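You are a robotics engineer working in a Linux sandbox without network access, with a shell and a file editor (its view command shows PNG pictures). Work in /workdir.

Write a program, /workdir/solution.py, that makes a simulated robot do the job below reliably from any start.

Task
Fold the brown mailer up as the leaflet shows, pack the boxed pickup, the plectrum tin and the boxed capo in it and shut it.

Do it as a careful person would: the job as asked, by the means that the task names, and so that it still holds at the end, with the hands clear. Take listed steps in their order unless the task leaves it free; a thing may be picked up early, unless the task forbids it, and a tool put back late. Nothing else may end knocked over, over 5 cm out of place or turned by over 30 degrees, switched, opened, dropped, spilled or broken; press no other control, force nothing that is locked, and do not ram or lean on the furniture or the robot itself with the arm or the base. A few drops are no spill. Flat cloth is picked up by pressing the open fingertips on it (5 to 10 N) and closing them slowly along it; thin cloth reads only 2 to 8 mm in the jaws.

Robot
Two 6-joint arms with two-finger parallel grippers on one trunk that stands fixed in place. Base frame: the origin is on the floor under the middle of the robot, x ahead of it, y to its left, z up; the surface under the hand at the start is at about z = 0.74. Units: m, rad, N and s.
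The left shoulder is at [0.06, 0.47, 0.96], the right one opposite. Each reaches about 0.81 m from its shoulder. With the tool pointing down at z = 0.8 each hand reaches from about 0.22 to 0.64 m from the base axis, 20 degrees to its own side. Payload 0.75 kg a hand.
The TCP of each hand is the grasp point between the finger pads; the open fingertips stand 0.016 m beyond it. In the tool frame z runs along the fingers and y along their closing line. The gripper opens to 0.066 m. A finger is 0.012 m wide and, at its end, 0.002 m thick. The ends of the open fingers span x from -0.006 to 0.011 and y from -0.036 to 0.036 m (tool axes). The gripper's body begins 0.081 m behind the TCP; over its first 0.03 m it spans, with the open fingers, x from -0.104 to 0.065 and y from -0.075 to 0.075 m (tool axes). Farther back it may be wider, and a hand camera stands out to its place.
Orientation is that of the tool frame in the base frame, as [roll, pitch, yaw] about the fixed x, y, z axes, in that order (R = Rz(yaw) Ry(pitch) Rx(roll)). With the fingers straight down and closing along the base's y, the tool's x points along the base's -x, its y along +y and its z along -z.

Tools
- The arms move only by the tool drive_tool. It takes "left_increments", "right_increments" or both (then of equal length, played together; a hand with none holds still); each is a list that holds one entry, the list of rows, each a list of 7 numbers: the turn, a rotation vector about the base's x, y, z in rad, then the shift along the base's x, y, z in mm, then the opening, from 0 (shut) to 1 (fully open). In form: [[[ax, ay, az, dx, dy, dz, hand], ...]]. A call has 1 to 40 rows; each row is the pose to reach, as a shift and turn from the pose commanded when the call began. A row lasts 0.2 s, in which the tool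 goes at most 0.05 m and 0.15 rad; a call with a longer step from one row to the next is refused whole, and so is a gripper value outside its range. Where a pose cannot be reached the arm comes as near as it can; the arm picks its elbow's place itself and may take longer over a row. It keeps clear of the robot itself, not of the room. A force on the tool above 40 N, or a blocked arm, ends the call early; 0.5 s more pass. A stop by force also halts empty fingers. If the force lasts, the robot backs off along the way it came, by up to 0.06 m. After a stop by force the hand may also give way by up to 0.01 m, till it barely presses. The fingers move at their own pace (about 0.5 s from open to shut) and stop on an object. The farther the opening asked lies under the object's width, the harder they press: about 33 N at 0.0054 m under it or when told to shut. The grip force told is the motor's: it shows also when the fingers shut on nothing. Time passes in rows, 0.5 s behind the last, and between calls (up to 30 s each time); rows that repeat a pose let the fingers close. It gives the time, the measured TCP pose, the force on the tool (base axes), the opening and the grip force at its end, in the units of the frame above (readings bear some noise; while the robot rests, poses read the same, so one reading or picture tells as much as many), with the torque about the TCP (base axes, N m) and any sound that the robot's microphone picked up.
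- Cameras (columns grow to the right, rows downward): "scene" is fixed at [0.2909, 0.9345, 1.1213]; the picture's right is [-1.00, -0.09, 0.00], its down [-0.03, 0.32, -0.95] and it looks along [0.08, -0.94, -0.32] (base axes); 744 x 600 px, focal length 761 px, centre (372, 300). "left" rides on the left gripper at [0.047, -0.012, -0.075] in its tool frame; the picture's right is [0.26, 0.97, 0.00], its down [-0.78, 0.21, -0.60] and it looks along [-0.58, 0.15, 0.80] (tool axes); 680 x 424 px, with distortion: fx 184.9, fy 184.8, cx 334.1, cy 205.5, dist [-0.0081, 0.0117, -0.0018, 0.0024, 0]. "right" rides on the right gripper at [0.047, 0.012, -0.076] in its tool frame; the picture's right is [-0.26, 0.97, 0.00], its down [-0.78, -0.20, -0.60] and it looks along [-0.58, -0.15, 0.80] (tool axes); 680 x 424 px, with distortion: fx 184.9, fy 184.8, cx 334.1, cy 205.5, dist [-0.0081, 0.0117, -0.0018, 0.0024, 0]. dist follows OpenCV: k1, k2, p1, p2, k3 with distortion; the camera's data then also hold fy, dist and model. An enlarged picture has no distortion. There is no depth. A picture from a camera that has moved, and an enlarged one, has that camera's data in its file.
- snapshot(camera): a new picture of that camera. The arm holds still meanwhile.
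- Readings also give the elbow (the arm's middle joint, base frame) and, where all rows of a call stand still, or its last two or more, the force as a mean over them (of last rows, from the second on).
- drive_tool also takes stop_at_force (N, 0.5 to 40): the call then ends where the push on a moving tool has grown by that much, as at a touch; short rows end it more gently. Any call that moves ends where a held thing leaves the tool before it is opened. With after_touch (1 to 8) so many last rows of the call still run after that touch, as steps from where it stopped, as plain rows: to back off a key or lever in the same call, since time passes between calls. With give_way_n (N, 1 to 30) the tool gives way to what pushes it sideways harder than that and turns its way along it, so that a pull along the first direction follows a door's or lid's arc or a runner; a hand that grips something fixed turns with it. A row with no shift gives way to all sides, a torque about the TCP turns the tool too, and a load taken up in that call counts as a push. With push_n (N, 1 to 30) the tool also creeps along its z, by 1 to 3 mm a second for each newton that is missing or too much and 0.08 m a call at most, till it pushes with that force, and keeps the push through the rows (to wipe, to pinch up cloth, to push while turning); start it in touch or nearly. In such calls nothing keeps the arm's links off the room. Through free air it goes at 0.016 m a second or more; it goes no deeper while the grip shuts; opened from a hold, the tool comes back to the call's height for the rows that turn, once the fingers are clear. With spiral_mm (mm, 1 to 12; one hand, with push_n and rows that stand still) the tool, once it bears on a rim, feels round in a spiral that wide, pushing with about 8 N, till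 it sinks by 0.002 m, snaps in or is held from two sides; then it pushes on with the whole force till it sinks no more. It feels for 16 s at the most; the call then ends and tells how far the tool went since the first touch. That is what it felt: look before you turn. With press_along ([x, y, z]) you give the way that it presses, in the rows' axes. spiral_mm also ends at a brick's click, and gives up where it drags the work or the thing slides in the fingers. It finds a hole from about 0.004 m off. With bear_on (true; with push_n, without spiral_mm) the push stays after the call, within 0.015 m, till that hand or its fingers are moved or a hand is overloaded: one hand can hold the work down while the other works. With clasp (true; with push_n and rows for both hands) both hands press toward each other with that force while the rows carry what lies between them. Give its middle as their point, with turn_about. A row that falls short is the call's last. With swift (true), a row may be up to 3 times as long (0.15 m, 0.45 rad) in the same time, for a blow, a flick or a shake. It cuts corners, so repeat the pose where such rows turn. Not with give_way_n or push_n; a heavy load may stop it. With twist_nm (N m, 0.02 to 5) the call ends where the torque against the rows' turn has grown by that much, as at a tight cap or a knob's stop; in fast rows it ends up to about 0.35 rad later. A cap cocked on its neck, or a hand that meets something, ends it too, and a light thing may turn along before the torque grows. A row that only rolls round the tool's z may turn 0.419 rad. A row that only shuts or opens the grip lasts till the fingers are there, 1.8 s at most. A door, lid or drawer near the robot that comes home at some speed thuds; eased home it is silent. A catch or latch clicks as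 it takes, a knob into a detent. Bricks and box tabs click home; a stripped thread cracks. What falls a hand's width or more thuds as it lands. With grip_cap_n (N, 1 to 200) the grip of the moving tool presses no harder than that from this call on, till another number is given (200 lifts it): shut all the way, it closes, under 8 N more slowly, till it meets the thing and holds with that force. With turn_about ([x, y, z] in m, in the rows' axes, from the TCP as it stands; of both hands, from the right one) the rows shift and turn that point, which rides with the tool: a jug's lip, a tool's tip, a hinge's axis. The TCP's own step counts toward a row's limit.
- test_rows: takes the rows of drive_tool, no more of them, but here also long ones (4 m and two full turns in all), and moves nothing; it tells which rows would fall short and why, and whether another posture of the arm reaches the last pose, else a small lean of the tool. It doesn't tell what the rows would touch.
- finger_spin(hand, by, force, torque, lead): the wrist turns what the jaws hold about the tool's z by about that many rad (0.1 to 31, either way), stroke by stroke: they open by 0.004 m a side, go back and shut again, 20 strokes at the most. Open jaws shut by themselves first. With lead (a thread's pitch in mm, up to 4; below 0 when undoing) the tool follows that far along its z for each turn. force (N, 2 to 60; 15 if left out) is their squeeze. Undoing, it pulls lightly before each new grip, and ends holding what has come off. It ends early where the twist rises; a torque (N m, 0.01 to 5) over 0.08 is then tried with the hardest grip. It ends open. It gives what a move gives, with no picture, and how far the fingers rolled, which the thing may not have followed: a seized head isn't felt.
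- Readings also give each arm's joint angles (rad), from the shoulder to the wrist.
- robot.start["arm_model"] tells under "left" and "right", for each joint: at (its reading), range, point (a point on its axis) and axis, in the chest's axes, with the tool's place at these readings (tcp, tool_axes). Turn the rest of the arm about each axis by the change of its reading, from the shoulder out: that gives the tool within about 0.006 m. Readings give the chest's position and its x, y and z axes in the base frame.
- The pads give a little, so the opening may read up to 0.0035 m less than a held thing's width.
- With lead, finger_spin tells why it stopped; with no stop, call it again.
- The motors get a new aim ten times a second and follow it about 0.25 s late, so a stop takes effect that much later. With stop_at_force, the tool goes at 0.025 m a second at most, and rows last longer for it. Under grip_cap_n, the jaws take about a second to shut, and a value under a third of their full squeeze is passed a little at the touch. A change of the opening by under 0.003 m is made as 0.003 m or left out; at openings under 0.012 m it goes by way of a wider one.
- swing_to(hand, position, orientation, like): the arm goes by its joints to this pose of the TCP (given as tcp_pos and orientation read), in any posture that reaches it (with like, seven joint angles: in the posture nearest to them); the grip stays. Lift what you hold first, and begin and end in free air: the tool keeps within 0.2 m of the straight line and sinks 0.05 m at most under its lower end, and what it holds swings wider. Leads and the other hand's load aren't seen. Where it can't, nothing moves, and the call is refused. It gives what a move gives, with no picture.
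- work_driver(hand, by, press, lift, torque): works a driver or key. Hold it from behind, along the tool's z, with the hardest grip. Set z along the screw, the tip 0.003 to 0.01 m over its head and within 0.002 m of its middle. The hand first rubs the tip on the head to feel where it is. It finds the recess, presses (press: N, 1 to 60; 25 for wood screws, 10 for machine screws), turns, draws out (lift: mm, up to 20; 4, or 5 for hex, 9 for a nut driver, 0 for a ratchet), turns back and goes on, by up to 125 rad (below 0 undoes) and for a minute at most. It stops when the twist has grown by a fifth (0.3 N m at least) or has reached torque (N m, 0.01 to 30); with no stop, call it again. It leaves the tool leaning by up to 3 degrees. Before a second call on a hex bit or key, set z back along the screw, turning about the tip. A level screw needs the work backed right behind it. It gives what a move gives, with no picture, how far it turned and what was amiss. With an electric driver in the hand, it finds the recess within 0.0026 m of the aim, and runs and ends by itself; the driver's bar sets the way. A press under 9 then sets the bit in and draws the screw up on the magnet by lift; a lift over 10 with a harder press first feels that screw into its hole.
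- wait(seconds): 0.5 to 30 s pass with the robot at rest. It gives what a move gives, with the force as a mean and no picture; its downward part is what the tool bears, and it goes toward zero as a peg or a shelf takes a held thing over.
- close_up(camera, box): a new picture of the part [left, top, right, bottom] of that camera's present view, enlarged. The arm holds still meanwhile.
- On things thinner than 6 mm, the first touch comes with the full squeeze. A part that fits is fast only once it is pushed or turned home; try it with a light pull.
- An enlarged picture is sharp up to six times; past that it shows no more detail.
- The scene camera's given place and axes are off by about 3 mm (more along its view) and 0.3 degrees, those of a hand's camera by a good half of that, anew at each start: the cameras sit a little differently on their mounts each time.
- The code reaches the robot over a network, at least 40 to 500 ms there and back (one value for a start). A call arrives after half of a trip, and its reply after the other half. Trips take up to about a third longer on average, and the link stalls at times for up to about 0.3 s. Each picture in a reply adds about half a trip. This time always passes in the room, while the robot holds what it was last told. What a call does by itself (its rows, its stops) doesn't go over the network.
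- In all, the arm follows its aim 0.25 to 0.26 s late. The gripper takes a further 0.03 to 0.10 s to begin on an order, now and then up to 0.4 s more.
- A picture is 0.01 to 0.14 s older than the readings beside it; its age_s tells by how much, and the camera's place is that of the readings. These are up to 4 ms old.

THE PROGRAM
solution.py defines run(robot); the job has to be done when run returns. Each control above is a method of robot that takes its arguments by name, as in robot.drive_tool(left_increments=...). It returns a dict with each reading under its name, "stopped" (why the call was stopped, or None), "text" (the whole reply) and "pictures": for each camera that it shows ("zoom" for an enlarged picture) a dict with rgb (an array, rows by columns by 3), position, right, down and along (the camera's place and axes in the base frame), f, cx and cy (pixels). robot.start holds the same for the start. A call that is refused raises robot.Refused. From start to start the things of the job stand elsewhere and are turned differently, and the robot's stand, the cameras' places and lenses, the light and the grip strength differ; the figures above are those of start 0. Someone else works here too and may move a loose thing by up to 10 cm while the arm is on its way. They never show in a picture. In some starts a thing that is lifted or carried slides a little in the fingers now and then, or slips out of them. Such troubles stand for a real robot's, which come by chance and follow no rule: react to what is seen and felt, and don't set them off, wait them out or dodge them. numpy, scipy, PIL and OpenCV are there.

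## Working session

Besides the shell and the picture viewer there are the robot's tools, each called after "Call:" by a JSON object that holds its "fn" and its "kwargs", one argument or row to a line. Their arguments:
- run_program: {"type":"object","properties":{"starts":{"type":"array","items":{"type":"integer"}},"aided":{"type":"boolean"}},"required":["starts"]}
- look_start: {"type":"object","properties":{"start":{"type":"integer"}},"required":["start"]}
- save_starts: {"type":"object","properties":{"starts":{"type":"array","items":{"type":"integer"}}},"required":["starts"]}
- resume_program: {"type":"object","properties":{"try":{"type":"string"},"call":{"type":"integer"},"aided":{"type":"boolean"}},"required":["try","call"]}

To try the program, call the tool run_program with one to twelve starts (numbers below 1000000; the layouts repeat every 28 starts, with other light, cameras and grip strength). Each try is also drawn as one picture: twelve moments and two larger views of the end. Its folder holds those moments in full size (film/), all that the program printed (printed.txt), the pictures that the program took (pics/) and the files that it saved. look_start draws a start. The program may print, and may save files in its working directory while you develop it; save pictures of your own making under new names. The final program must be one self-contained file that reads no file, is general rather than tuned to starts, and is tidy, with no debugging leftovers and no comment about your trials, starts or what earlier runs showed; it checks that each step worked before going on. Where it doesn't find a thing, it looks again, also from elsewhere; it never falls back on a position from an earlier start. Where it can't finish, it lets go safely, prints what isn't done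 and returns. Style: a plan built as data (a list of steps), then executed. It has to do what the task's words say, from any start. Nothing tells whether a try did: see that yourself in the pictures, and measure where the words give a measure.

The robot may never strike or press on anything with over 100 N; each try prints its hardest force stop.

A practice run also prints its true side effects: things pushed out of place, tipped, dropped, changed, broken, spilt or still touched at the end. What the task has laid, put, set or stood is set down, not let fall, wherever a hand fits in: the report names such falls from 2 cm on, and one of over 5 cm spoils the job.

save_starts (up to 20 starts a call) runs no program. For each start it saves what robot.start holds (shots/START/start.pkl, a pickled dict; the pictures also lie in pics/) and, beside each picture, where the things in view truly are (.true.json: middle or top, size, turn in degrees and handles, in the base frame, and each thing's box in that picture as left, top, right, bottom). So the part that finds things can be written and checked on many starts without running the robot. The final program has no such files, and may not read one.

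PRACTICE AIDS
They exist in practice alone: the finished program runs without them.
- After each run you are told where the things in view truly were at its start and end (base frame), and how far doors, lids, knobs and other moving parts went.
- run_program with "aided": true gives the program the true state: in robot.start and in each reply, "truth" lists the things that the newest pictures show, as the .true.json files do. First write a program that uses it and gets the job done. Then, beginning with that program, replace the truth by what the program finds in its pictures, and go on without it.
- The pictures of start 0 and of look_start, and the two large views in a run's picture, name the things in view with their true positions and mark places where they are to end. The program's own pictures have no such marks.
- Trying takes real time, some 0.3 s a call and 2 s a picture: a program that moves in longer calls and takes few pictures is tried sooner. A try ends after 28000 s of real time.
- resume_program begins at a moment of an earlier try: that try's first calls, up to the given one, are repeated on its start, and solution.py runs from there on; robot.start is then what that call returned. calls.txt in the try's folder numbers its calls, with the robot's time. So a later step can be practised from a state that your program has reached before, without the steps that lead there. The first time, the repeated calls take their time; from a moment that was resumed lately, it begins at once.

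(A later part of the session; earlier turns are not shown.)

```bash
cd /workdir; cat src/c_vision.py
```

```text
# ------------------------------------------------------------------ seeing the mailer

# Corners of a solid that encloses one finger of the shut gripper (tool axes).
FINGER_CORNERS = np.array([(x, y, z) for z, across, thick in (
    (17, (-2.5, 10), (-1, 3)), (2, (-8, 13.5), (-1, 8)), (-20, (-17, 19), (1, 22)),
    (-46, (-27, 24), (2, 32)), (-74, (-30, 26), (2, 36))) for x in across for y in thick])
TABLE_GRID = np.stack(np.meshgrid(np.arange(-100, 900, 4.0), np.arange(-700, 760, 4.0), [TABLE],
                                  indexing="ij"), axis=-1)[:, :, 0]
WORKTOP = np.all((TABLE_GRID > (180, -560, 0)) & (TABLE_GRID < (700, 430, 999)), axis=-1)
CARD_TINT = 0.065  # half as much redder than blue as card is, beside the table


def chart_blank():
    """A map of the flat blank in millimetres, and samples along all its edges and creases."""
    chart, samples = np.full((480, 520), -1, np.int16), []
    for index, panel in enumerate(PANELS.values()):
        cv2.fillPoly(chart, [np.int32((panel.outline + CHART_ORIGIN)[:, ::-1].round())], index)
        for a, b in zip(panel.outline, np.roll(panel.outline, -1, axis=0)):
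            count, along = int(np.linalg.norm(b - a) / 4), unit(b - a)
            samples += [(index, *(a + (b - a) * (k + 0.5) / count), 0, along[1], -along[0], 0)
                        for k in range(count)]
    samples = np.array(samples)
    return chart, samples[:, 0].astype(int), samples[:, 1:4], samples[:, 4:]


CHART_ORIGIN = vec(150, 260)
CHART, EDGE_PANELS, EDGE_POINTS, EDGE_OUT = chart_blank()
EVERY = np.ones(len(NAMES), bool)
FACE_CELLS = np.argwhere(cv2.erode(np.uint8(CHART >= 0), np.ones((9, 9)))[::11, ::11]) * 11
FACE_PANELS, FACE_POINTS = CHART[tuple(FACE_CELLS.T)], (FACE_CELLS - CHART_ORIGIN) @ np.eye(2, 3)


def panel_at(u, v):
    return NAMES[CHART[tuple(np.int32(CHART_ORIGIN + (u, v)))]]


def dots(a, b):
    return np.sum(a * b, axis=-1)


def units(v):
    return v / (np.linalg.norm(v, axis=-1, keepdims=True) + 1e-9)


def carry(frames, panels, points):
    return np.einsum("nij,nj->ni", frames[0][panels], points) + frames[1][panels]


def cast(frames, eye, rays):
    """For each ray, the first panel that it meets (or -1), and after how many of its lengths."""
    origins = np.einsum("pji,pj->pi", frames[0], eye - frames[1])[:, None]
    rays = rays @ frames[0]
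    reach = -origins[..., 2] / np.where(np.abs(rays[..., 2]) < 1e-9, 1e-9, rays[..., 2])
    cells = origins[..., :2] + reach[..., None] * rays[..., :2] + CHART_ORIGIN + 0.5
    cells = np.clip(cells, 0, np.array(CHART.shape) - 1).astype(int)
    hit = (CHART[cells[..., 0], cells[..., 1]] == np.arange(len(NAMES))[:, None]) & (reach > 0)
    reach = np.where(hit, reach, np.inf)
    return np.where(hit.any(axis=0), reach.argmin(axis=0), -1), reach.min(axis=0)


class View:
    """A picture from a hand's camera."""

    def __init__(self, picture, arm, hidden=()):
        self.arm, self.joints = arm, arm.joints
        pos, rot = arm.chain(arm.joints)[:2]
        axes = np.stack([picture[key] for key in ("right", "down", "along")], axis=1)
        self.mount = ((np.array(picture["position"]) * 1000 - pos) @ rot, rot.T @ axes)
        self.focus = vec(picture["f"], picture["fy"])
        self.centre = vec(picture["cx"], picture["cy"]) - 0.5
        self.lens = picture["dist"]
        self.rgb = cv2.GaussianBlur(picture["rgb"].astype(np.float32), (0, 0), 0.8) + 3
        self.free = np.pad(np.ones(np.subtract(self.rgb.shape[:2], 4), np.float32), 2)
        for side in (1, -1):
            finger = (FINGER_CORNERS + vec(0, arm.gap / 2, 0)) * vec(1, side, 1) - self.mount[0]
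            pixels = self.distort((finger - arm.camera_shift) @ self.mount[1])
            cv2.fillConvexPoly(self.free, cv2.convexHull(np.int32(pixels)), 0)
        self.free = cv2.erode(self.free, np.ones((5, 5)))
        if arm.white is None:
            arm.white = self.table_colour()
        self.rgb /= arm.white
        self.light = self.rgb.mean(axis=2)
        self.tint = (self.rgb[..., 0] - self.rgb[..., 2]) / self.light / 3
        self.usable = self.free * (self.light > 0.14)
        self.hide(hidden)
        self.card, self.marks = self.card_rays(), {}

    def table_colour(self):
        """The colour of the bare table: of what is bright and not teal, the least brown."""
        pixels = self.project(TABLE_GRID[75:180, 85:280])
        rgb = self.sample(self.rgb, pixels)[self.sample(self.free, pixels) > 0.99]
        light = rgb.sum(axis=1)
        rgb = rgb[(rgb[:, 1] - rgb[:, 0] < 0.05 * light) & (light > 0.6 * np.median(light))]
        tint = (rgb[:, 0] - rgb[:, 2]) / rgb.sum(axis=1)
        return np.median(rgb[tint < np.percentile(tint, 15) + 0.04], axis=0)

    def imagined(self, q, hidden=()):
        """The same camera with the arm in another posture."""
        view = copy.copy(self)
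        view.joints, view.usable = q, self.free.copy()
        view.hide(hidden)
        return view

    def hide(self, spheres):
        """Leave out what some balls (rows of x, y, z, radius) cover of the picture."""
        eye, axes = self.pose()
        turns = np.arange(0, 360, 30)[:, None]
        for *centre, radius in spheres:
            sight = centre - eye
            if sight @ axes[:, 2] > radius:
                across = unit(np.cross(sight, axes[:, 0]))
                rim = across * cosd(turns) + np.cross(unit(sight), across) * sind(turns)
                cv2.fillPoly(self.usable, [np.int32(self.project(centre + rim * (radius + 4)))], 0)

    def pose(self):
        pos, rot = self.arm.chain(self.joints + self.arm.offset)[:2]
        return pos + rot @ (self.mount[0] + self.arm.camera_shift), rot @ self.mount[1]

    def project(self, points):
        eye, axes = self.pose()
        return self.distort((points - eye) @ axes)

    def distort(self, local):
        flat = np.clip(local[..., :2] / np.maximum(local[..., 2:], 1e-3), -3, 3)
        x, y, r2 = flat[..., 0], flat[..., 1], dots(flat, flat)
        k1, k2, p1, p2, k3 = self.lens
        gain = 1 + r2 * (k1 + r2 * (k2 + r2 * k3)) + 2 * (p1 * y + p2 * x)
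        return (flat * gain[..., None] + r2[..., None] * vec(p2, p1)) * self.focus + self.centre

    def sample(self, image, pixels):
        """Values of one of this view's images at an array (rows, columns, 2) of pixels."""
        return cv2.remap(image, pixels.astype(np.float32), None, cv2.INTER_LINEAR)

    def edges(self, mailer, among=EVERY):
        """Edges of some panels that this view should show, and which of them are outline."""
        frames, eye = mailer.frames(), self.pose()[0]
        panels, points, outward = (a[among[EDGE_PANELS]] for a in (EDGE_PANELS, EDGE_POINTS, EDGE_OUT))
        sight = carry(frames, panels, points) - eye
        seen = self.sample(self.usable, self.project(eye + sight)[None])[0] > 0.99
        seen[0] |= not seen.any()
        panels, points, sight = panels[seen], points[seen], sight[seen]
        normal = frames[0][panels, :, 2]
        outward = np.einsum("nij,nj->ni", frames[0][panels], outward[seen])
        along = np.cross(normal, outward)
        across = units(np.cross(along, sight))
        across *= np.sign(dots(across, outward))[:, None]
        facing = -np.sign(dots(sight, normal))
        points[:, 2] = facing * CARD / 2 * (facing * dots(normal, across) > 0)
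        distance = np.linalg.norm(sight, axis=1)
        (own, reach), (near, _), (far, far_reach) = (
            cast(frames, eye, sight + across * (distance * pixels / self.focus[0])[:, None])
            for pixels in (-1.5, 2.5, 6))
        shown = (own == panels) | ((own < 0) & (np.abs(dots(units(sight), normal)) < 0.3))
        outline = (near < 0) & (far < 0)
        contrast = (far >= 0) & (near >= 0) & (
            (np.abs(dots(frames[0][far, :, 2], normal)) < 0.85) | ((far_reach - 1) * distance > 25))
        keep = shown & (outline | contrast)
        pixels = self.project(eye + sight[keep])
        tangent = self.project(eye + (sight + along)[keep]) - pixels
        normals = units(tangent)[:, ::-1] * vec(1, -1)
        normals *= np.sign(dots(self.project(eye + (sight + across)[keep]) - pixels, normals))[:, None]
        worth = np.minimum(np.linalg.norm(tangent, axis=1) * 2, 1) * np.where(outline[keep], 1, 0.5)
        return Edges(panels[keep], points[keep], pixels, normals, outline[keep], worth)

    def tells(self, mailer, steps):
        """How much this view would tell about some of the mailer's values, in units of steps."""
        e = self.edges(mailer)
        states = [mailer] + [mailer.but({key: mailer[key] + step}) for key, step in steps.items()]
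        across = np.array([dots(self.project(carry(state.frames(), e.panels, e.points)), e.normals)
                           for state in states])
        slopes = across[1:] - across[0]
        return slopes * e.worth ** 2 @ slopes.T / 8

    def matches(self, mailer, radius, among=EVERY):
        """Such edges; for each, how far off the best one within radius pixels is, and how clear."""
        e = self.edges(mailer, among)
        if not len(e.panels):
            return e, np.zeros(0), np.zeros(0)
        steps = np.arange(-radius - 1.5, radius + 1.6, 0.5)
        lines = e.pixels[:, None] + e.normals[:, None] * steps[:, None]
        tint, light, usable = (self.sample(image, lines)
                               for image in (self.tint, self.light, self.usable))
        contrast = np.abs(np.log((light[:, :-6] + 0.01) / (light[:, 6:] + 0.01))) / 0.1
        strength = np.where(e.outline[:, None], (tint[:, :-6] - tint[:, 6:]) / 0.05, contrast)
        strength *= (usable[:, :-6] > 0.99) & (usable[:, 6:] > 0.99) & (tint[:, :-6] > CARD_TINT)
        best = (np.sqrt(np.maximum(strength, 0)) * (1 - 0.3 * (steps[3:-3] / radius) ** 2)).argmax(1)
        miss = steps[3:-3][best]
        return e, miss, (strength[np.arange(len(best)), best] > 1) & (np.abs(miss) < radius)

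    def brown(self, points):
        """For an array of points: 1 where the picture shows card, -1 where it does not, else 0."""
        pixels = self.project(points)
        return (np.clip((self.sample(self.tint, pixels) - CARD_TINT) / 0.03, -1, 1)
                * self.sample(self.usable, pixels))

    def card_rays(self):
        """Lines of sight that meet card where nothing but the mailer has its colour."""
        pixels = np.stack(np.mgrid[4:self.light.shape[1]:9, 4:self.light.shape[0]:9], -1).reshape(-1, 2)
        tint, usable = (self.sample(image, pixels[None])[0] for image in (self.tint, self.usable))
        flat = (pixels - self.centre) / self.focus
        for _ in range(3):
            flat -= (self.distort(np.insert(flat, 2, 1, axis=1)) - pixels) / self.focus
        eye, axes = self.pose()
        rays = np.insert(flat, 2, 1, axis=1) @ axes.T
        x, y, _ = (eye + rays * (TABLE - eye[2]) / np.minimum(rays[:, 2:], -1e-3)).T
        return rays[(usable > 0.99) & (tint > 1.6 * CARD_TINT) & (tint < 0.26)
                    & (x > 190) & (x < 630) & (y > -250) & (y < 420)]

    def support(self, mailer, among=EVERY):
        """The weight of what this view says for a state of some panels, and of what it says against."""
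        frames, chosen = mailer.frames(), among[FACE_PANELS]
        e, miss, found = self.matches(mailer, 4, among)
        good = found / (1 + (miss / 2.5) ** 4)
        faces = self.brown(carry(frames, FACE_PANELS[chosen], FACE_POINTS[chosen])[None])
        strays = np.sum(cast(frames, self.pose()[0], self.card)[0] < 0)
        return vec(e.worth @ good, e.worth @ (1 - good) - np.minimum(faces, 0).sum() + 0.6 * strays)


Edges = namedtuple("Edges", "panels points pixels normals outline worth")
OFFSET_SPREAD = [0.02, 0.015, 0.02, 0.05, 0.03, 0.03]


def fit(views, mailer, spreads, radii=(14, 10, 7, 5, 3, 3), arms=()):
    """Move the named values of the mailer, and the arms' calibration, till its edges fit."""
    def apply(x):
        for arm, offset in zip(arms, x[len(spreads):].reshape(-1, 6)):
            arm.offset = offset
        return mailer.but(dict(zip(spreads, x)))

    def misses(x):
        frames = apply(x).frames()
        return np.concatenate([
            dots(view.project(carry(frames, e.panels, e.points)) - e.pixels, e.normals) - off
            for view, (e, off, _) in zip(views, matches)])

    expected = np.concatenate([[mailer[key] for key in spreads], np.zeros(6 * len(arms))])
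    scale = np.concatenate([list(spreads.values())] + [OFFSET_SPREAD] * len(arms))
    x = np.concatenate([expected[:len(spreads)]] + [arm.offset for arm in arms])
    for radius in radii:
        matches = [view.matches(apply(x), radius) for view in views]
        trust = np.concatenate([e.worth * found for e, _, found in matches])
        miss = misses(x)
        slopes = np.stack([(misses(x + step) - miss) * 1e3 for step in np.diag(scale) / 1e3], axis=1)
        width, step = max(radius / 5, 0.7), np.zeros(len(x))
        for _ in range(8):
            weights = trust / (width ** 2 + (miss + slopes @ step) ** 2) / 8
            step = -np.linalg.solve(slopes.T * weights @ slopes + np.eye(len(x)),
                                    slopes.T @ (weights * miss) + (x - expected) / scale)
        x = x + step * scale
    return apply(x)


def agreement(views, mailer):
    """The share of what some views show that speaks for a state of the mailer."""
    good, bad = sum(view.support(mailer) for view in views)
    return good / (good + bad + 10)


def merit(views, mailer, among=EVERY):
    good, bad = sum(view.support(mailer, among) for view in views)
    return good - 0.6 * bad


def scan(views, mailer, crease):
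    """The mailer with the angle of a crease that suits some views best, and how clearly it does."""
    def bent(angle):
        top = {crease.replace("inner", "top"): 0.6 * angle}
        return mailer.but({**top, crease: angle})

    among = np.array([hangs_on(name, crease) for name in NAMES])
    angles = np.append(np.arange(*RANGES[crease.split(maxsplit=1)[-1]]), mailer[crease])
    merits = np.array([merit(views, bent(angle), among) for angle in angles])
    merits -= np.minimum(np.abs(angles - mailer[crease]) / 6, 4)
    best = angles[merits.argmax()]
    return bent(best), merits.max() - merits[np.abs(angles - best) > 14].max()


def hangs_on(name, crease):
    return name == crease or (name != "base" and hangs_on(PANELS[name].parent, crease))


RANGES = {"front": (0, 106, 4), "back": (0, 160, 3), "lid": (-12, 96, 3), "tuck": (0, 126, 5),
          "wing": (-15, 136, 5), "front ear": (-20, 126, 5), "back ear": (-60, 126, 5),
          "outer": (0, 96, 4), "inner": (0, 120, 4)}


def search_place(views, mailer, reach):
    """The place within some reach of the supposed one that suits some views best."""
    shifts = np.stack(np.meshgrid(*[np.linspace(-reach, reach, 25)] * 2, [0]), -1).reshape(-1, 1, 3)
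    found = []
    for yaw in mailer["yaw"] + np.linspace(-0.3, 0.3, 9) * reach:
        points = carry(mailer.but({"yaw": yaw}).frames(), FACE_PANELS[::3], FACE_POINTS[::3])
        scores = sum(np.minimum(view.brown(points + shifts), 0.4).sum(axis=1) for view in views)
        found += [(scores[i], *(mailer.point(0, 0, 0) + shifts[i, 0])[:2], yaw)
                  for i in np.argsort(scores)[-12:]]
    starts = [mailer.place]
    for _, *place in sorted(found, reverse=True):
        if len(starts) < 6 and cdist([place], starts).min() > reach / 6:
            starts.append(place)
    return max((fit(views, mailer.moved(place), PLACE, (20, 14, 9, 6, 4)) for place in starts),
               key=lambda option: merit(views, option))


def refine(views, mailer, creases, loose):
    """From a guess at the mailer: its place, then some creases one by one, then all at once.

    Also tells which of these creases the views leave in doubt.
    """
    mailer, margins = fit(views, mailer, PLACE, (16, 10, 6, 4)), {}
    spreads = {**PLACE, **{name: 1.5 for name in mailer.raised() if name in loose},
               **dict.fromkeys(creases, 5.0)}
    for _ in range(2):
        before = mailer
        for crease in sorted(creases, key=CREASES.index):
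            mailer, margins[crease] = scan(views, mailer, crease)
        mailer = fit(views, mailer, spreads, (7, 5, 3, 3))
        if max(abs(mailer[key] - before[key]) for key in spreads) < 6:
            break
    mailer = mailer.but({crease: max(mailer[crease], 0) for crease in CREASES
                         if PANELS[crease].parent == "base"})
    return mailer, [crease for crease in creases if margins[crease] < 7]


def interpret(views, guesses, creases, loose):
    """The state of the mailer that suits some views best, starting from guesses at it."""
    def options():
        for guess in guesses:
            yield refine(views, guess, creases, loose)
        for guess in guesses[:2]:
            yield refine(views, search_place(views, guess, 110), creases, loose)

    found = []
    for option in options():
        found.append(option)
        if agreement(views, option[0]) > 0.72:
            break
    return max(found, key=lambda option: merit(views, option[0]))


PLACE = {"x": 30.0, "y": 30.0, "yaw": 10.0}


def match(evidence, shape, yaws, rim):
    """For each cell of the table, how well a shape fits there at its best turn, and that turn.

    The shape tells which points of its own plane lie inside it.
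    """
    cells, scores = np.stack(np.mgrid[-85:86, -85:86], axis=-1) * 4.0, []
    for yaw in yaws:
        inside = np.float32(shape(cells @ about_w(yaw)[:2, :2]))
        pattern = 2 * inside - cv2.dilate(inside, np.ones((rim, rim), np.uint8))
        scores.append(cv2.filter2D(np.float32(evidence), -1, pattern / inside.sum(),
                                   borderType=cv2.BORDER_CONSTANT))
    return np.max(scores, axis=0), np.array(yaws, float)[np.argmax(scores, axis=0)]


def find_blank(views):
    """The place of the flat blank on the table, roughly, and the share of it that was seen."""
    def shape(points):
        cells = np.float32((points + CHART_ORIGIN)[..., ::-1])
        return cv2.remap(np.float32(CHART >= 0), cells, None, cv2.INTER_NEAREST)

    evidence = np.clip(sum(view.brown(TABLE_GRID) for view in views), -1, 1)
    scores, yaws = match(evidence * (TABLE_GRID[..., 0] > 185), shape, range(-180, 180, 4), 15)
    cell = np.unravel_index((scores * WORKTOP).argmax(), scores.shape)
    return flat_mailer(*TABLE_GRID[cell][:2], yaws[cell]), scores[cell]


def camera_shift(views):
    """How far a camera sits from its nominal place on the hand, told by the fingertips in view."""
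    view = views[-1]
    light = np.percentile([other.light for other in views], 75, axis=0).astype(np.float32)
    pos, rot = view.arm.chain(view.joints + view.arm.offset)[:2]
    corners = np.array([(12.2, 37.5, 2), (8.8, 33, 16), (-1.2, 33, 16), (-4, 33, 2)])
    points, ahead, inside = [], [], []
    for mirror in (vec(1, 1, 1), vec(1, -1, 1)):
        for a, b in zip(corners * mirror, corners[1:] * mirror):
            for t in np.linspace(0.2, 0.8, 8):
                points.append(a + t * (b - a))
                ahead.append(points[-1] + unit(b - a))
                inside.append(vec(4, 35, 2) * mirror)

    def project(local, shift):
        return view.project(pos + (local + shift) @ rot.T)

    shift = np.zeros(3)
    for radius in (12, 8, 4, 3, 3):
        pixels = project(np.array(points), shift)
        normals = units(project(np.array(ahead), shift) - pixels)[:, ::-1] * vec(1, -1)
        normals *= np.sign(dots(pixels - project(np.array(inside), shift), normals))[:, None]
        steps = np.linspace(-radius, radius, 61)
        profile = view.sample(light, pixels[:, None] + normals[:, None] * steps[:, None])
        dark, bright = profile.min(axis=1, keepdims=True), profile.max(axis=1, keepdims=True)
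        level = np.clip((profile - dark) / (bright - dark + 0.01) * 2 - 0.5, 0, 1)
        miss = radius * (1 - 2 * level.mean(axis=1))
        weights = (bright[:, 0] > 1.6 * dark[:, 0]) * 1.0
        slopes = np.stack([dots(project(np.array(points), shift + step) - pixels, normals)
                           for step in np.eye(3)], axis=1)
        shift = shift + np.linalg.solve(slopes.T * weights @ slopes + np.eye(3) * 0.3,
                                        slopes.T @ (weights * miss))
    return view.arm.camera_shift - shift
```

```bash
cd /workdir; cat src/h_fold.py; cat dev/feas3.py; cat /tmp/t.py; awk 'length>100 {print FILENAME": "FNR": "length}' src/*.py | wc -l
```

```text
# ------------------------------------------------------------------ strokes that hold and move

def anchors(m, name, places, press, later):
    """Ways to press the mailer down at one of some places, while it takes some later shapes."""
    for (u, v), lean, turn, across in itertools.product(
            places, (30, 42, 15, 52), (0, -25, 25, -50, 50), (1, 0)):
        azimuth = bearing(shoulder_of(name) - m.point(u, v, 0)) - m["yaw"] + turn
        rot = attitude(azimuth, lean, azimuth + 90 * across)
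        level = CARD + 5 * sind(lean) * across
        moments = [at(m, (u, v, level + height), rot, 24.0 * across, force=-UP * force)
                   for height, force in ((25, 0), (0, 0), (0, press))]
        yield moments[:2] + [pause(moments[2])] + [Moment(moments[2].way, shape) for shape in later]


def blank_drag(name, shapes, u, v, lean):
    """Press on the flat blank, and draw it through some places."""
    points = [shape.point(u, v, CARD + 5 * sind(lean) - 1) for shape in shapes]
    azimuth = bearing(shoulder_of(name) - np.mean(points, axis=0))
    rot = attitude(azimuth, lean, azimuth + 90)
    pull = unit(points[-1] - points[0] + UP * 1e-6) * 1.8 - UP * 6
    return ([Moment(Way(points[0] + UP * rise, rot, 0.0, -UP * press), shapes[0])
             for rise, press in ((35, 0), (0, 0), (0, 6))]
            + [Moment(Way(point, rot, 0.0, pull), shape) for point, shape in zip(points, shapes)]
            + [Moment(Way(points[-1], rot, 0.0, pull, stay=0.8), shapes[-1], True)]
            + [Moment(Way(points[-1] + UP * rise, rot), shapes[-1]) for rise in (0, 35)])


def board_push(m, board, onward, distance, lean):
    """Open fingertips push on the middle of an edge of the board."""
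    rot = attitude(bearing(onward), lean, bearing(onward) + 90)
    edge = vec(*board.centre[:2], TABLE + 3.5) - onward * (np.abs(onward @ board.rot) @ board.half)
    return [Moment(Way(edge + onward * (along - 6) + UP * rise, rot, JAWS, onward * push), m)
            for along, rise, push in ((-14, 50, 0), (-14, 0, 0), (0, 0, 0), (distance / 8, 0, 1.2),
                                      (distance, 0, 1.2), (distance - 14, 0, 0),
                                      (distance - 14, 50, 0))]


def wall_top(m, side, v, slant, place):
    """Pinch the front wall from its top edge, set it upright at a place and press it down."""
    def moment(share, gap=0.0, back=0.0, press=0.0):
        shape = m.moved(place, share).but({"front": m["front"] + share * (90 - m["front"])})
        return grip(shape, "front", -100, v * SIDES[side], SIDES[side] * (180 - slant), gap,
                    -UP * press, back)

    return [moment(0, 40, 62), moment(0, 40), pause(moment(0)), moment(0.5), moment(1),
            moment(1, press=8)]


def wall_side(m, side, u, tilt, place):
    """Pinch a finished side wall from above, draw the mailer to a place and press it down."""
    def moment(share, height=42.0, gap=0.0, press=0.0):
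        return at(m.moved(place, share), (u, 94.8 * SIDES[side], height),
                  about_v(-tilt) @ attitude(0, 0, 90), gap, force=-UP * press)

    return [moment(0, 88, 34), moment(0, 42, 34), moment(0), moment(0.5), pause(moment(1)),
            moment(1, press=8)]


def back_stop(m, side, lean, azimuth):
    """Shut fingers stand on the table behind the back wall, so that the mailer cannot slide."""
    s = SIDES[side]
    return slowly([at(m, (69 + away, 68 * s, height), attitude(azimuth * s, lean, azimuth * s),
                      force=-UP * press) for away, height, press
                   in ((20, 30, 0), (12, 9, 0), (0, 7, 0), (0, 0, 0), (0, 0, 10))], 30)


# ------------------------------------------------------------------ strokes that fold the box

RELAXING = 30.0  # seconds for which a crease is held, so that it springs back less


def ear_lift(m, wall, side, lean, push):
    """A fingertip pushes on the edge of an ear that lies flat, and takes it up by friction."""
    s, ear = SIDES[side], f"{side} {wall} ear"
    u = 82 if wall == "back" else -82

    def moment(angle, outside, rise, share, press=0.0):
        turn = about_w(90 * s)
        rot = turn @ about_v(6 - 0.3 * angle) @ attitude(90, lean * s, 0)
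        radial, onward = vec(cosd(angle), 0, sind(angle)), vec(-sind(angle), 0, cosd(angle))
        place = 56.4 * radial + vec(outside, 0, rise + 5 * sind(abs(lean)))
        force = onward * min(angle / 11, 1.3) * (share > 0) - radial * push * share - UP * press
        return at(m.but({ear: angle}), vec(u, 94.8 * s, 0) + turn @ place, rot, 56.0, 1, turn @ force)

    return ([moment(0, 5, 25, 0), moment(0, 5, 6, 0), moment(0, 5, 0, 0, 3),
             stay(moment(0, -1, 0, 1, 3)), stay(moment(0, -1, 0, 1))]
            + slowly([moment(angle, -1 - angle / 15, 0, 1) for angle in (5, 12, 24, 36, 48)])
            + [stay(moment(48, -4.2, 0, 1), 0.6), moment(34, -3, 0, 0.6), moment(22, -2, 0, 0),
               moment(22, 9, 0, 0), moment(22, 9, 20, 0)])


def ear_raise(m, wall, side, slant, peak, bend):
    """Pinch an ear that stands a little off the table, and raise its wall by it."""
    s, ear, out = SIDES[side], f"{side} {wall} ear", 1 if wall == "back" else -1
    heading = np.degrees(np.arctan2(s * cosd(slant), out * sind(slant)))

    def moment(angle):
        lifting = np.interp(angle, (0, 15, 30, 50), (0, 4, 2.5, 2.5))
        shape = m.but({wall: angle, ear: np.interp(angle, (0, peak), (45, bend))})
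        return grip(shape, ear, 106 * out, 120 * s, heading,
                    force=lifting * vec(-out * sind(angle), 0, cosd(angle)))

    held = moment(m[wall]).way
    lower = vec(*held.pos[:2], max(TABLE + 6 + 5 * abs(held.rot[2, 0]),
                                   m.on(ear, 106 * out, 120 * s)[2] - 14))
    return ([Moment(Way(lower + held.rot[:, 1] * 17 + m.rot[:, 1] * s * away + UP * rise,
                        held.rot, 34.0), m) for away, rise in ((42, 25), (42, 2), (8, 0))]
            + [moment(angle) for angle in np.linspace(m[wall], peak, 5)])


def wing_over(m, side, slant, place):
    """Pinch a wing, draw the blank to a place by it, and fold the back wall far over."""
    s, peak = SIDES[side], 150

    def moment(shape, angle, lid=0.0, gap=0.0, back=0.0, press=0.0):
        return grip(shape.but({"back": angle, "lid": lid}), side + " wing", 210, 118 * s,
                    s * (90 - slant), gap, -UP * press, back)

    end, start, lid = m.moved(np.add(place, (9, -5, 0))), m["back"], m["lid"]
    beyond, there = (end.moved(end.point(u, 0, 0)[:2]) for u in (-7, -30))
    over = [moment(beyond.moved(there.point(0, 0, 0)[:2], share), angle, bent, press=press)
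            for share, angle, bent, press in ((0.4, 80, 7, 0), (0.8, 98, 8, 0), (1, 116, 6, 2),
                                              (1, 134, 3, 3), (1, peak, 0, 4))]
    return ([moment(m, start, lid, 45, 55), moment(m, start, lid, 45), pause(moment(m, start, lid)),
             moment(m, 62), moment(beyond, 62), *over[:-1], pause(over[-1]),
             pause(moment(there, peak, 0, JAWS)), pause(moment(there, peak, 0, press=2))]
            + [moment(there, angle) for angle in (134, 114, 98)]
            + [moment(end, 98), moment(end, 96, 0, 45), moment(end, 92, 0, 45, 55)])


def wall_upright(m, side, slant):
    """Pinch a wing, and set the back wall upright by it."""
    def moment(angle, gap=0.0, back=0.0):
        return grip(m.but({"back": angle}), side + " wing", 205, 124 * SIDES[side],
                    SIDES[side] * (90 - slant), gap, back=back)

    return [moment(m["back"], 45, 50), moment(m["back"], 45), moment(m["back"], 12),
            stay(moment(94 if m["back"] < 91 else 88, 12), 1.5), moment(91, 12), moment(91, 45),
            moment(91, 45, 50)]


def wall_press(m, lean, azimuth, closing):
    """Shut fingers press the back wall further over, where it lies nearly flat already."""
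    def moment(angle, rise=0.0, press=0.0):
        shape = m.but({"back": angle, "lid": 0.0})
        return at(shape, shape.local(shape.on("back", 131, 15, -3.5)) + UP * rise,
                  attitude(azimuth, lean, closing), force=-UP * press)

    start = m["back"]
    return [moment(start, 45), pause(moment(start, 0, 2)),
            *slowly([stay(moment(161, 0, 3.5), RELAXING), pause(moment(start, 0, 2))], 30),
            moment(start, 45)]


def ear_in(m, wall, side, azimuths, lean, height, standoff):
    """Shut fingers push an ear round the end of its standing wall, and beyond its place."""
    s, ear, out, peak = SIDES[side], f"{side} {wall} ear", 1 if wall == "back" else -1, 135

    def moment(angle, spare=0.0, away=0.0, rise=0.0, load=0.0):
        shape, reach = m.but({ear: angle}), np.interp(angle, (-40, 10), (47, 44)) + away
        azimuth = s * np.interp(angle, (-40, 10, peak), azimuths) + m["yaw"]
        pos = shape.on(ear, out * (61.5 + height), s * (94.8 + reach), -standoff - spare)
        return Moment(Way(vec(*pos[:2], TABLE + height + rise), attitude(azimuth, lean, azimuth + 90),
                          0.0, shape.axes(ear)[:, 2] * load), shape)

    start, rest = min(m[ear], 40) - 6, 0.6 * peak
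    return ([moment(start, 8, 38, 25), moment(start, 8, 33, 3), moment(start, 5, rise=3)]
            + [moment(angle, rise=2, load=1.3) for angle in np.linspace(start + 15, peak, 7)]
            + [stay(moment(peak, rise=1, load=1.3), RELAXING)]
            + [moment(angle, load=0.5) for angle in np.linspace(peak, rest, 4)[1:]]
            + [moment(rest, 14), moment(rest, 40, rise=35)])


def flap_roll(m, side, u, tilt, spin):
    """Raise a side flap, roll it over the ears and squeeze it flat, first high up and then low.

    One finger takes a flat flap from under its tip; the other takes one that is half rolled.
    """
    s = SIDES[side]
    outer, top, inner = (f"{side} {name}" for name in ("outer", "top", "inner"))

    def moment(angles, reach, lean, gap=0.0, load=0.0, rise=0.0):
        shape = m.but(dict(zip((outer, top, inner), angles)))
        if angles[0] > 60:
            shape = shape.but({f"{side} {wall} ear": 90 for wall in ("front", "back")})
        tip = shape.on(inner, u, s * (176.3 + reach), -2.5) + UP * rise
        rot = (about_v(-tilt) @ attitude(90 * s, lean, 90)
               @ about_w(np.interp(angles[0], (30, 90), (spin, 0))))
        return at(shape, m.local(tip), rot, gap, -s, shape.axes(inner)[:, 2] @ m.rot * load)

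    def astride(height, lean, gap=0.0):
        return at(moment((90, 90, 90), 0, 0).mailer, (u, s * min(94.7, 99.5 - gap / 2), height),
                  about_v(-tilt) @ attitude(90 * s, lean, 90), gap)

    def outside(angle, spare=0.0, back=0.0, load=0.0):
        shape = m.but({outer: angle})
        rot = (about_v(-tilt) @ attitude(90 * s, np.interp(angle, (48, 88), (34, 14)), 90)
               @ about_w(np.interp(angle, (48, 88), (spin / 6, 0))))
        tip = m.local(shape.on(outer, u, s * 152, -2.5 - spare)) - rot[:, 2] * back
        return at(shape, tip, rot, JAWS, s, shape.axes(outer)[:, 2] @ m.rot * load)

    if half_rolled(m, side):
        start = np.clip(m[outer], 48, 85)
        raising = ([outside(start, 8, 50), outside(start, 8)]
                   + [outside(angle, load=1.5) for angle in np.linspace(start, 88, 4)])
    else:
        raising = [moment((0, 0, 0), 91, 44, rise=45), pause(moment((0, 0, 0), 91, 44, rise=19)),
                   pause(moment((0, 0, 0), 50, 44, rise=19)), moment((16, 3, 3), 48, 44, load=0.8),
                   *(moment((angle, 6, 6), 48, lean, load=1)
                     for angle, lean in ((30, 44), (45, 40), (60, 36), (75, 31), (90, 26))),
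                   moment((91, 25, 13), 46, 12, 30, 2.5), moment((91, 50, 13), 44, 4, 66, 2.8),
                   moment((91, 77, 13), 43, 0, 66, 3)]
    return raising + [stay(moment((91, 90, 30), 42, 0, 66, 2.5))] + slowly(
        [moment((91, 90, 52), 41, 0, 44, 2), moment((91, 90, 68), 39, 0, 30, 1), astride(38, 0, 25),
         astride(17, -4, 31), astride(16, -4)])


def flap_lift(roll, side):
    """The beginning of a roll and the way back, which leave a flap standing off the table."""
    rest = roll[0].mailer.but({side + " outer": 26})
    return roll[:7] + [Moment(moment.way._replace(force=np.zeros(3)), rest) for moment in roll[5::-1]]


def half_rolled(m, side):
    return m[side + " top"] + m[side + " inner"] > 55
import sol,sys,io,contextlib; from sol import *
from multiprocessing import Pool
def one(s):
    job=fake(s); out=[]
    def experiment(job):
        if not board_is_clear(job): clear_board(job)
        m=job.mailer=flat_mailer(*PACKING_PLACE).but({'front':90,'back':90,**{f'{a} {b}':90 for a in SIDES for b in ('outer','top','inner','front ear','back ear')}})
        for name in SLOTS:
            t=time.time(); C=choices(job,'right',packings(job,name,0),handled=job.things); t=time.time()-t
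            if C:
                c=C[0]; arm=job.arms['right']; st=arm.cartesian([k.way for k in c.stroke[1:]],(c.start,c.stroke[0].way)); B=stack(panel_blocks(m))
                far=min(from_blocks(balls(arm,q,w.gap),B).min() for q,w in st if m.local(w.pos)[1]<-140)
                O=[b for k,b in job.things.items() if k not in (name,'board')]; P=np.array([k.way.pos for k in c.stroke[3:-5]]); cr=O and (from_blocks(np.array([(*p[:2],756,0) for p in P]),stack(O))<18).sum()
                out.append('%d/%d x%s L%d'%(c.score,far,cr or 0,np.linalg.norm(np.diff(P,axis=0),axis=1).sum()/10))
            else: out.append('NONE')
            del job.things[name]
        out.append('%.0fs'%t)
    sol.experiment=experiment
    with contextlib.redirect_stdout(io.StringIO()) as f: dry(job)
    return '%d: %s %s'%(s,' '.join(out),'ERR' if 'Error' in f.getvalue() or 'Failed' in f.getvalue() else '')
if __name__=='__main__':
    with Pool(2) as P: print(' | '.join(P.map(one,range(28))))
import sys; sys.path.insert(0,'/workdir/dev')
import sol; from sol import *
job=fake(2)
def experiment(job):
    m=job.mailer=flat_mailer(*PACKING_PLACE).but({'front':90,'back':90,**{f'{a} {b}':90 for a in SIDES for b in ('outer','top','inner','front ear','back ear')}}); job.locked={'left','right'}
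    for sh in (): bring(job,PACKING_PLACE+vec(0,sh,0),(10,10,5)); print(job.mailer.place)
    for name in ['pickup']:
        out=[]
        for u,v,yaw in ((0,-50,0),(0,-65,5),(0,0,0),(0,60,0),(0,-30,30),(0,30,-40),(0,-20,90),(25,20,90),(-25,20,90),(-20,-150,0),(-20,-150,40),(-20,-160,-50),(-20,-175,90),(-40,-150,0),(-55,-160,10),(-70,-210,0),(-40,-160,-20),(10,-150,0),(-20,-150,70)):
            job.things[name]=Block(about_w(yaw),m.point(u,v,3+SIZES[name][2]/2),SIZES[name]/2); job.mailer=m
            out.append(next((str(p) for p in (0,11,20) if choices(job,'right',packings(job,name,p),handled=job.things)),'NONE'))
        print(name,*out); del job.things[name]
sol.experiment=experiment; dry(job)
36
```

```bash
cd /workdir; awk 'length>100 {print FILENAME":"FNR": "$0}' src/*.py; cat dev/names.py
```

```text
src/c_vision.py:137:         panels, points, outward = (a[among[EDGE_PANELS]] for a in (EDGE_PANELS, EDGE_POINTS, EDGE_OUT))
src/c_vision.py:161:         normals *= np.sign(dots(self.project(eye + (sight + across)[keep]) - pixels, normals))[:, None]
src/c_vision.py:186:         best = (np.sqrt(np.maximum(strength, 0)) * (1 - 0.3 * (steps[3:-3] / radius) ** 2)).argmax(1)
src/c_vision.py:198:         pixels = np.stack(np.mgrid[4:self.light.shape[1]:9, 4:self.light.shape[0]:9], -1).reshape(-1, 2)
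src/c_vision.py:210:         """The weight of what this view says for a state of some panels, and of what it says against."""
src/c_vision.py:243:         slopes = np.stack([(misses(x + step) - miss) * 1e3 for step in np.diag(scale) / 1e3], axis=1)
src/d_room.py:124:                     if (self.clearance(q, gap) > margin + 5 and self.passable(before, q, gap, margin)
src/e_goods.py:35:     rim = (outward + UP + np.cross(UP, outward) * np.tile(np.linspace(-0.8, 0.8, 9), 4)[:, None]) * half
src/e_goods.py:92:         scores = np.max([likeness(views, look, middle, moves, 6) for look in looks_of(name)], axis=0)
src/e_goods.py:109:         light = np.log(view.sample(view.light, view.project(moved_points(block, moves, top))) + 0.02)
src/e_goods.py:119:     """A thing near some points as views show it best, and how well; floor gives what it rests on."""
src/e_goods.py:121:     half, pixels = SIZES[name] / 2, [view.project(TABLE_GRID + UP * (SIZES[name][2] + 4)) for view in views]
src/e_goods.py:125:     scores, yaws = match(evidence * WORKTOP * near, lambda at: np.all(np.abs(at) < half[:2], axis=-1),
src/f_job.py:151:             return view.sample(view.free, view.project(points)[None])[0] * open_to_view * units(sight)[:, 2] ** 2
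src/f_job.py:153:         options = [(q, shown(q)) for q in self.viewpoints(name, [points.mean(axis=0)], distances, 35, 60)]
src/f_job.py:172:             return np.array([(x, y, TABLE) for x in np.linspace(*xs, 6) for y in np.linspace(*ys, 6)])
src/f_job.py:198:             found.append(find_fallen(self.look_at("right", points, (210, 300)), name, place, self.floor))
src/g_stroke.py:24:     return Moment(Way(mailer.on(panel, u, v) - z * back, rot, gap, mailer.rot @ vec(*force)), mailer)
src/g_stroke.py:93:     """Strokes for both hands that leave them room when they pass each moment together, best first."""
src/h_fold.py:83:         return at(m.but({ear: angle}), vec(u, 94.8 * s, 0) + turn @ place, rot, 56.0, 1, turn @ force)
src/h_fold.py:163:         return Moment(Way(vec(*pos[:2], TABLE + height + rise), attitude(azimuth, lean, azimuth + 90),
src/h_fold.py:221:     return roll[:7] + [Moment(moment.way._replace(force=np.zeros(3)), rest) for moment in roll[5::-1]]
src/i_pack.py:15:         lean = 12 * (block.half[1] > block.half[2]) * np.clip((share * v + (1 - share) * aside * within) / 50, -1, 1)
src/i_pack.py:23:         count = int(max(np.linalg.norm(end - start) / 26, abs(turn * (shares[1] - shares[0])) / 16)) + 1
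src/i_pack.py:65:             + [stay(moment(peak), RELAXING / 2), moment((peak + rest) / 2), moment(rest), moment(rest, 26), moment(rest, 26, 50)])
src/i_pack.py:79:     return ([moment(right, left, lid, 40, 55), moment(right, left, lid, 40), moment(right, left, lid)]
src/i_pack.py:99:         return Moment(Way(tip - rot[:, 1] * gap / 2, rot, gap, shape.axes(wing)[:, 2] * load), shape)
src/i_pack.py:102:     return ([moment(start, 60, back=40), moment(start, 60), moment(72, 66, 1.2), moment(97, 66, 2.7),
src/i_pack.py:110:     """Open jaws take the edge between lid and tuck flap, lead the flap in and press the lid home."""
src/k_plan.py:85:             blank_drag(name, shapes, u, v, lean) for u, v in places[name] for lean in (20, 8, 32, 45)
src/k_plan.py:149:     press = perform(job, "left", [wall_press(job.mailer, lean, azimuth, closing) for lean in (15, 30)
src/k_plan.py:224:     job.rig.follow(name, way._replace(stay=0.6), moved, moved._replace(force=UP * 8 * min(np.sign(rise), 0)))
src/k_plan.py:279:             perform(job, side, [wall_upright(job.mailer, side, slant) for slant in (20, 30, 10, 45)])
src/k_plan.py:381:     """Pick a thing up, see how it sits in the jaws, set it down in the mailer and see it lie there."""
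src/k_plan.py:418:     nearest = np.argmin([np.linalg.norm((way.pos - pos) * vec(1, 1, 0.1)) + 20 * np.linalg.norm(way.rot - rot)
src/k_plan.py:490:             fold(f"lift the {side} side flap", lift_flap, {f"{side} outer": (13, 100)}, locked, side),
"undefined global names in solution.py"
import dis, builtins, types, runpy, sys
src=open('/workdir/solution.py').read(); g=runpy.run_path('/workdir/solution.py'); stored=set(); used={}
def walk(c):
    for i in dis.get_instructions(c):
        if i.opname=='LOAD_GLOBAL': used.setdefault(i.argval,c.co_name)
    for k in c.co_consts:
        if isinstance(k,types.CodeType): walk(k)
walk(compile(src,'s','exec'))
bad={k:v for k,v in used.items() if k not in g and not hasattr(builtins,k) and k!='JOB'}
if bad: print('UNDEFINED',bad)
```

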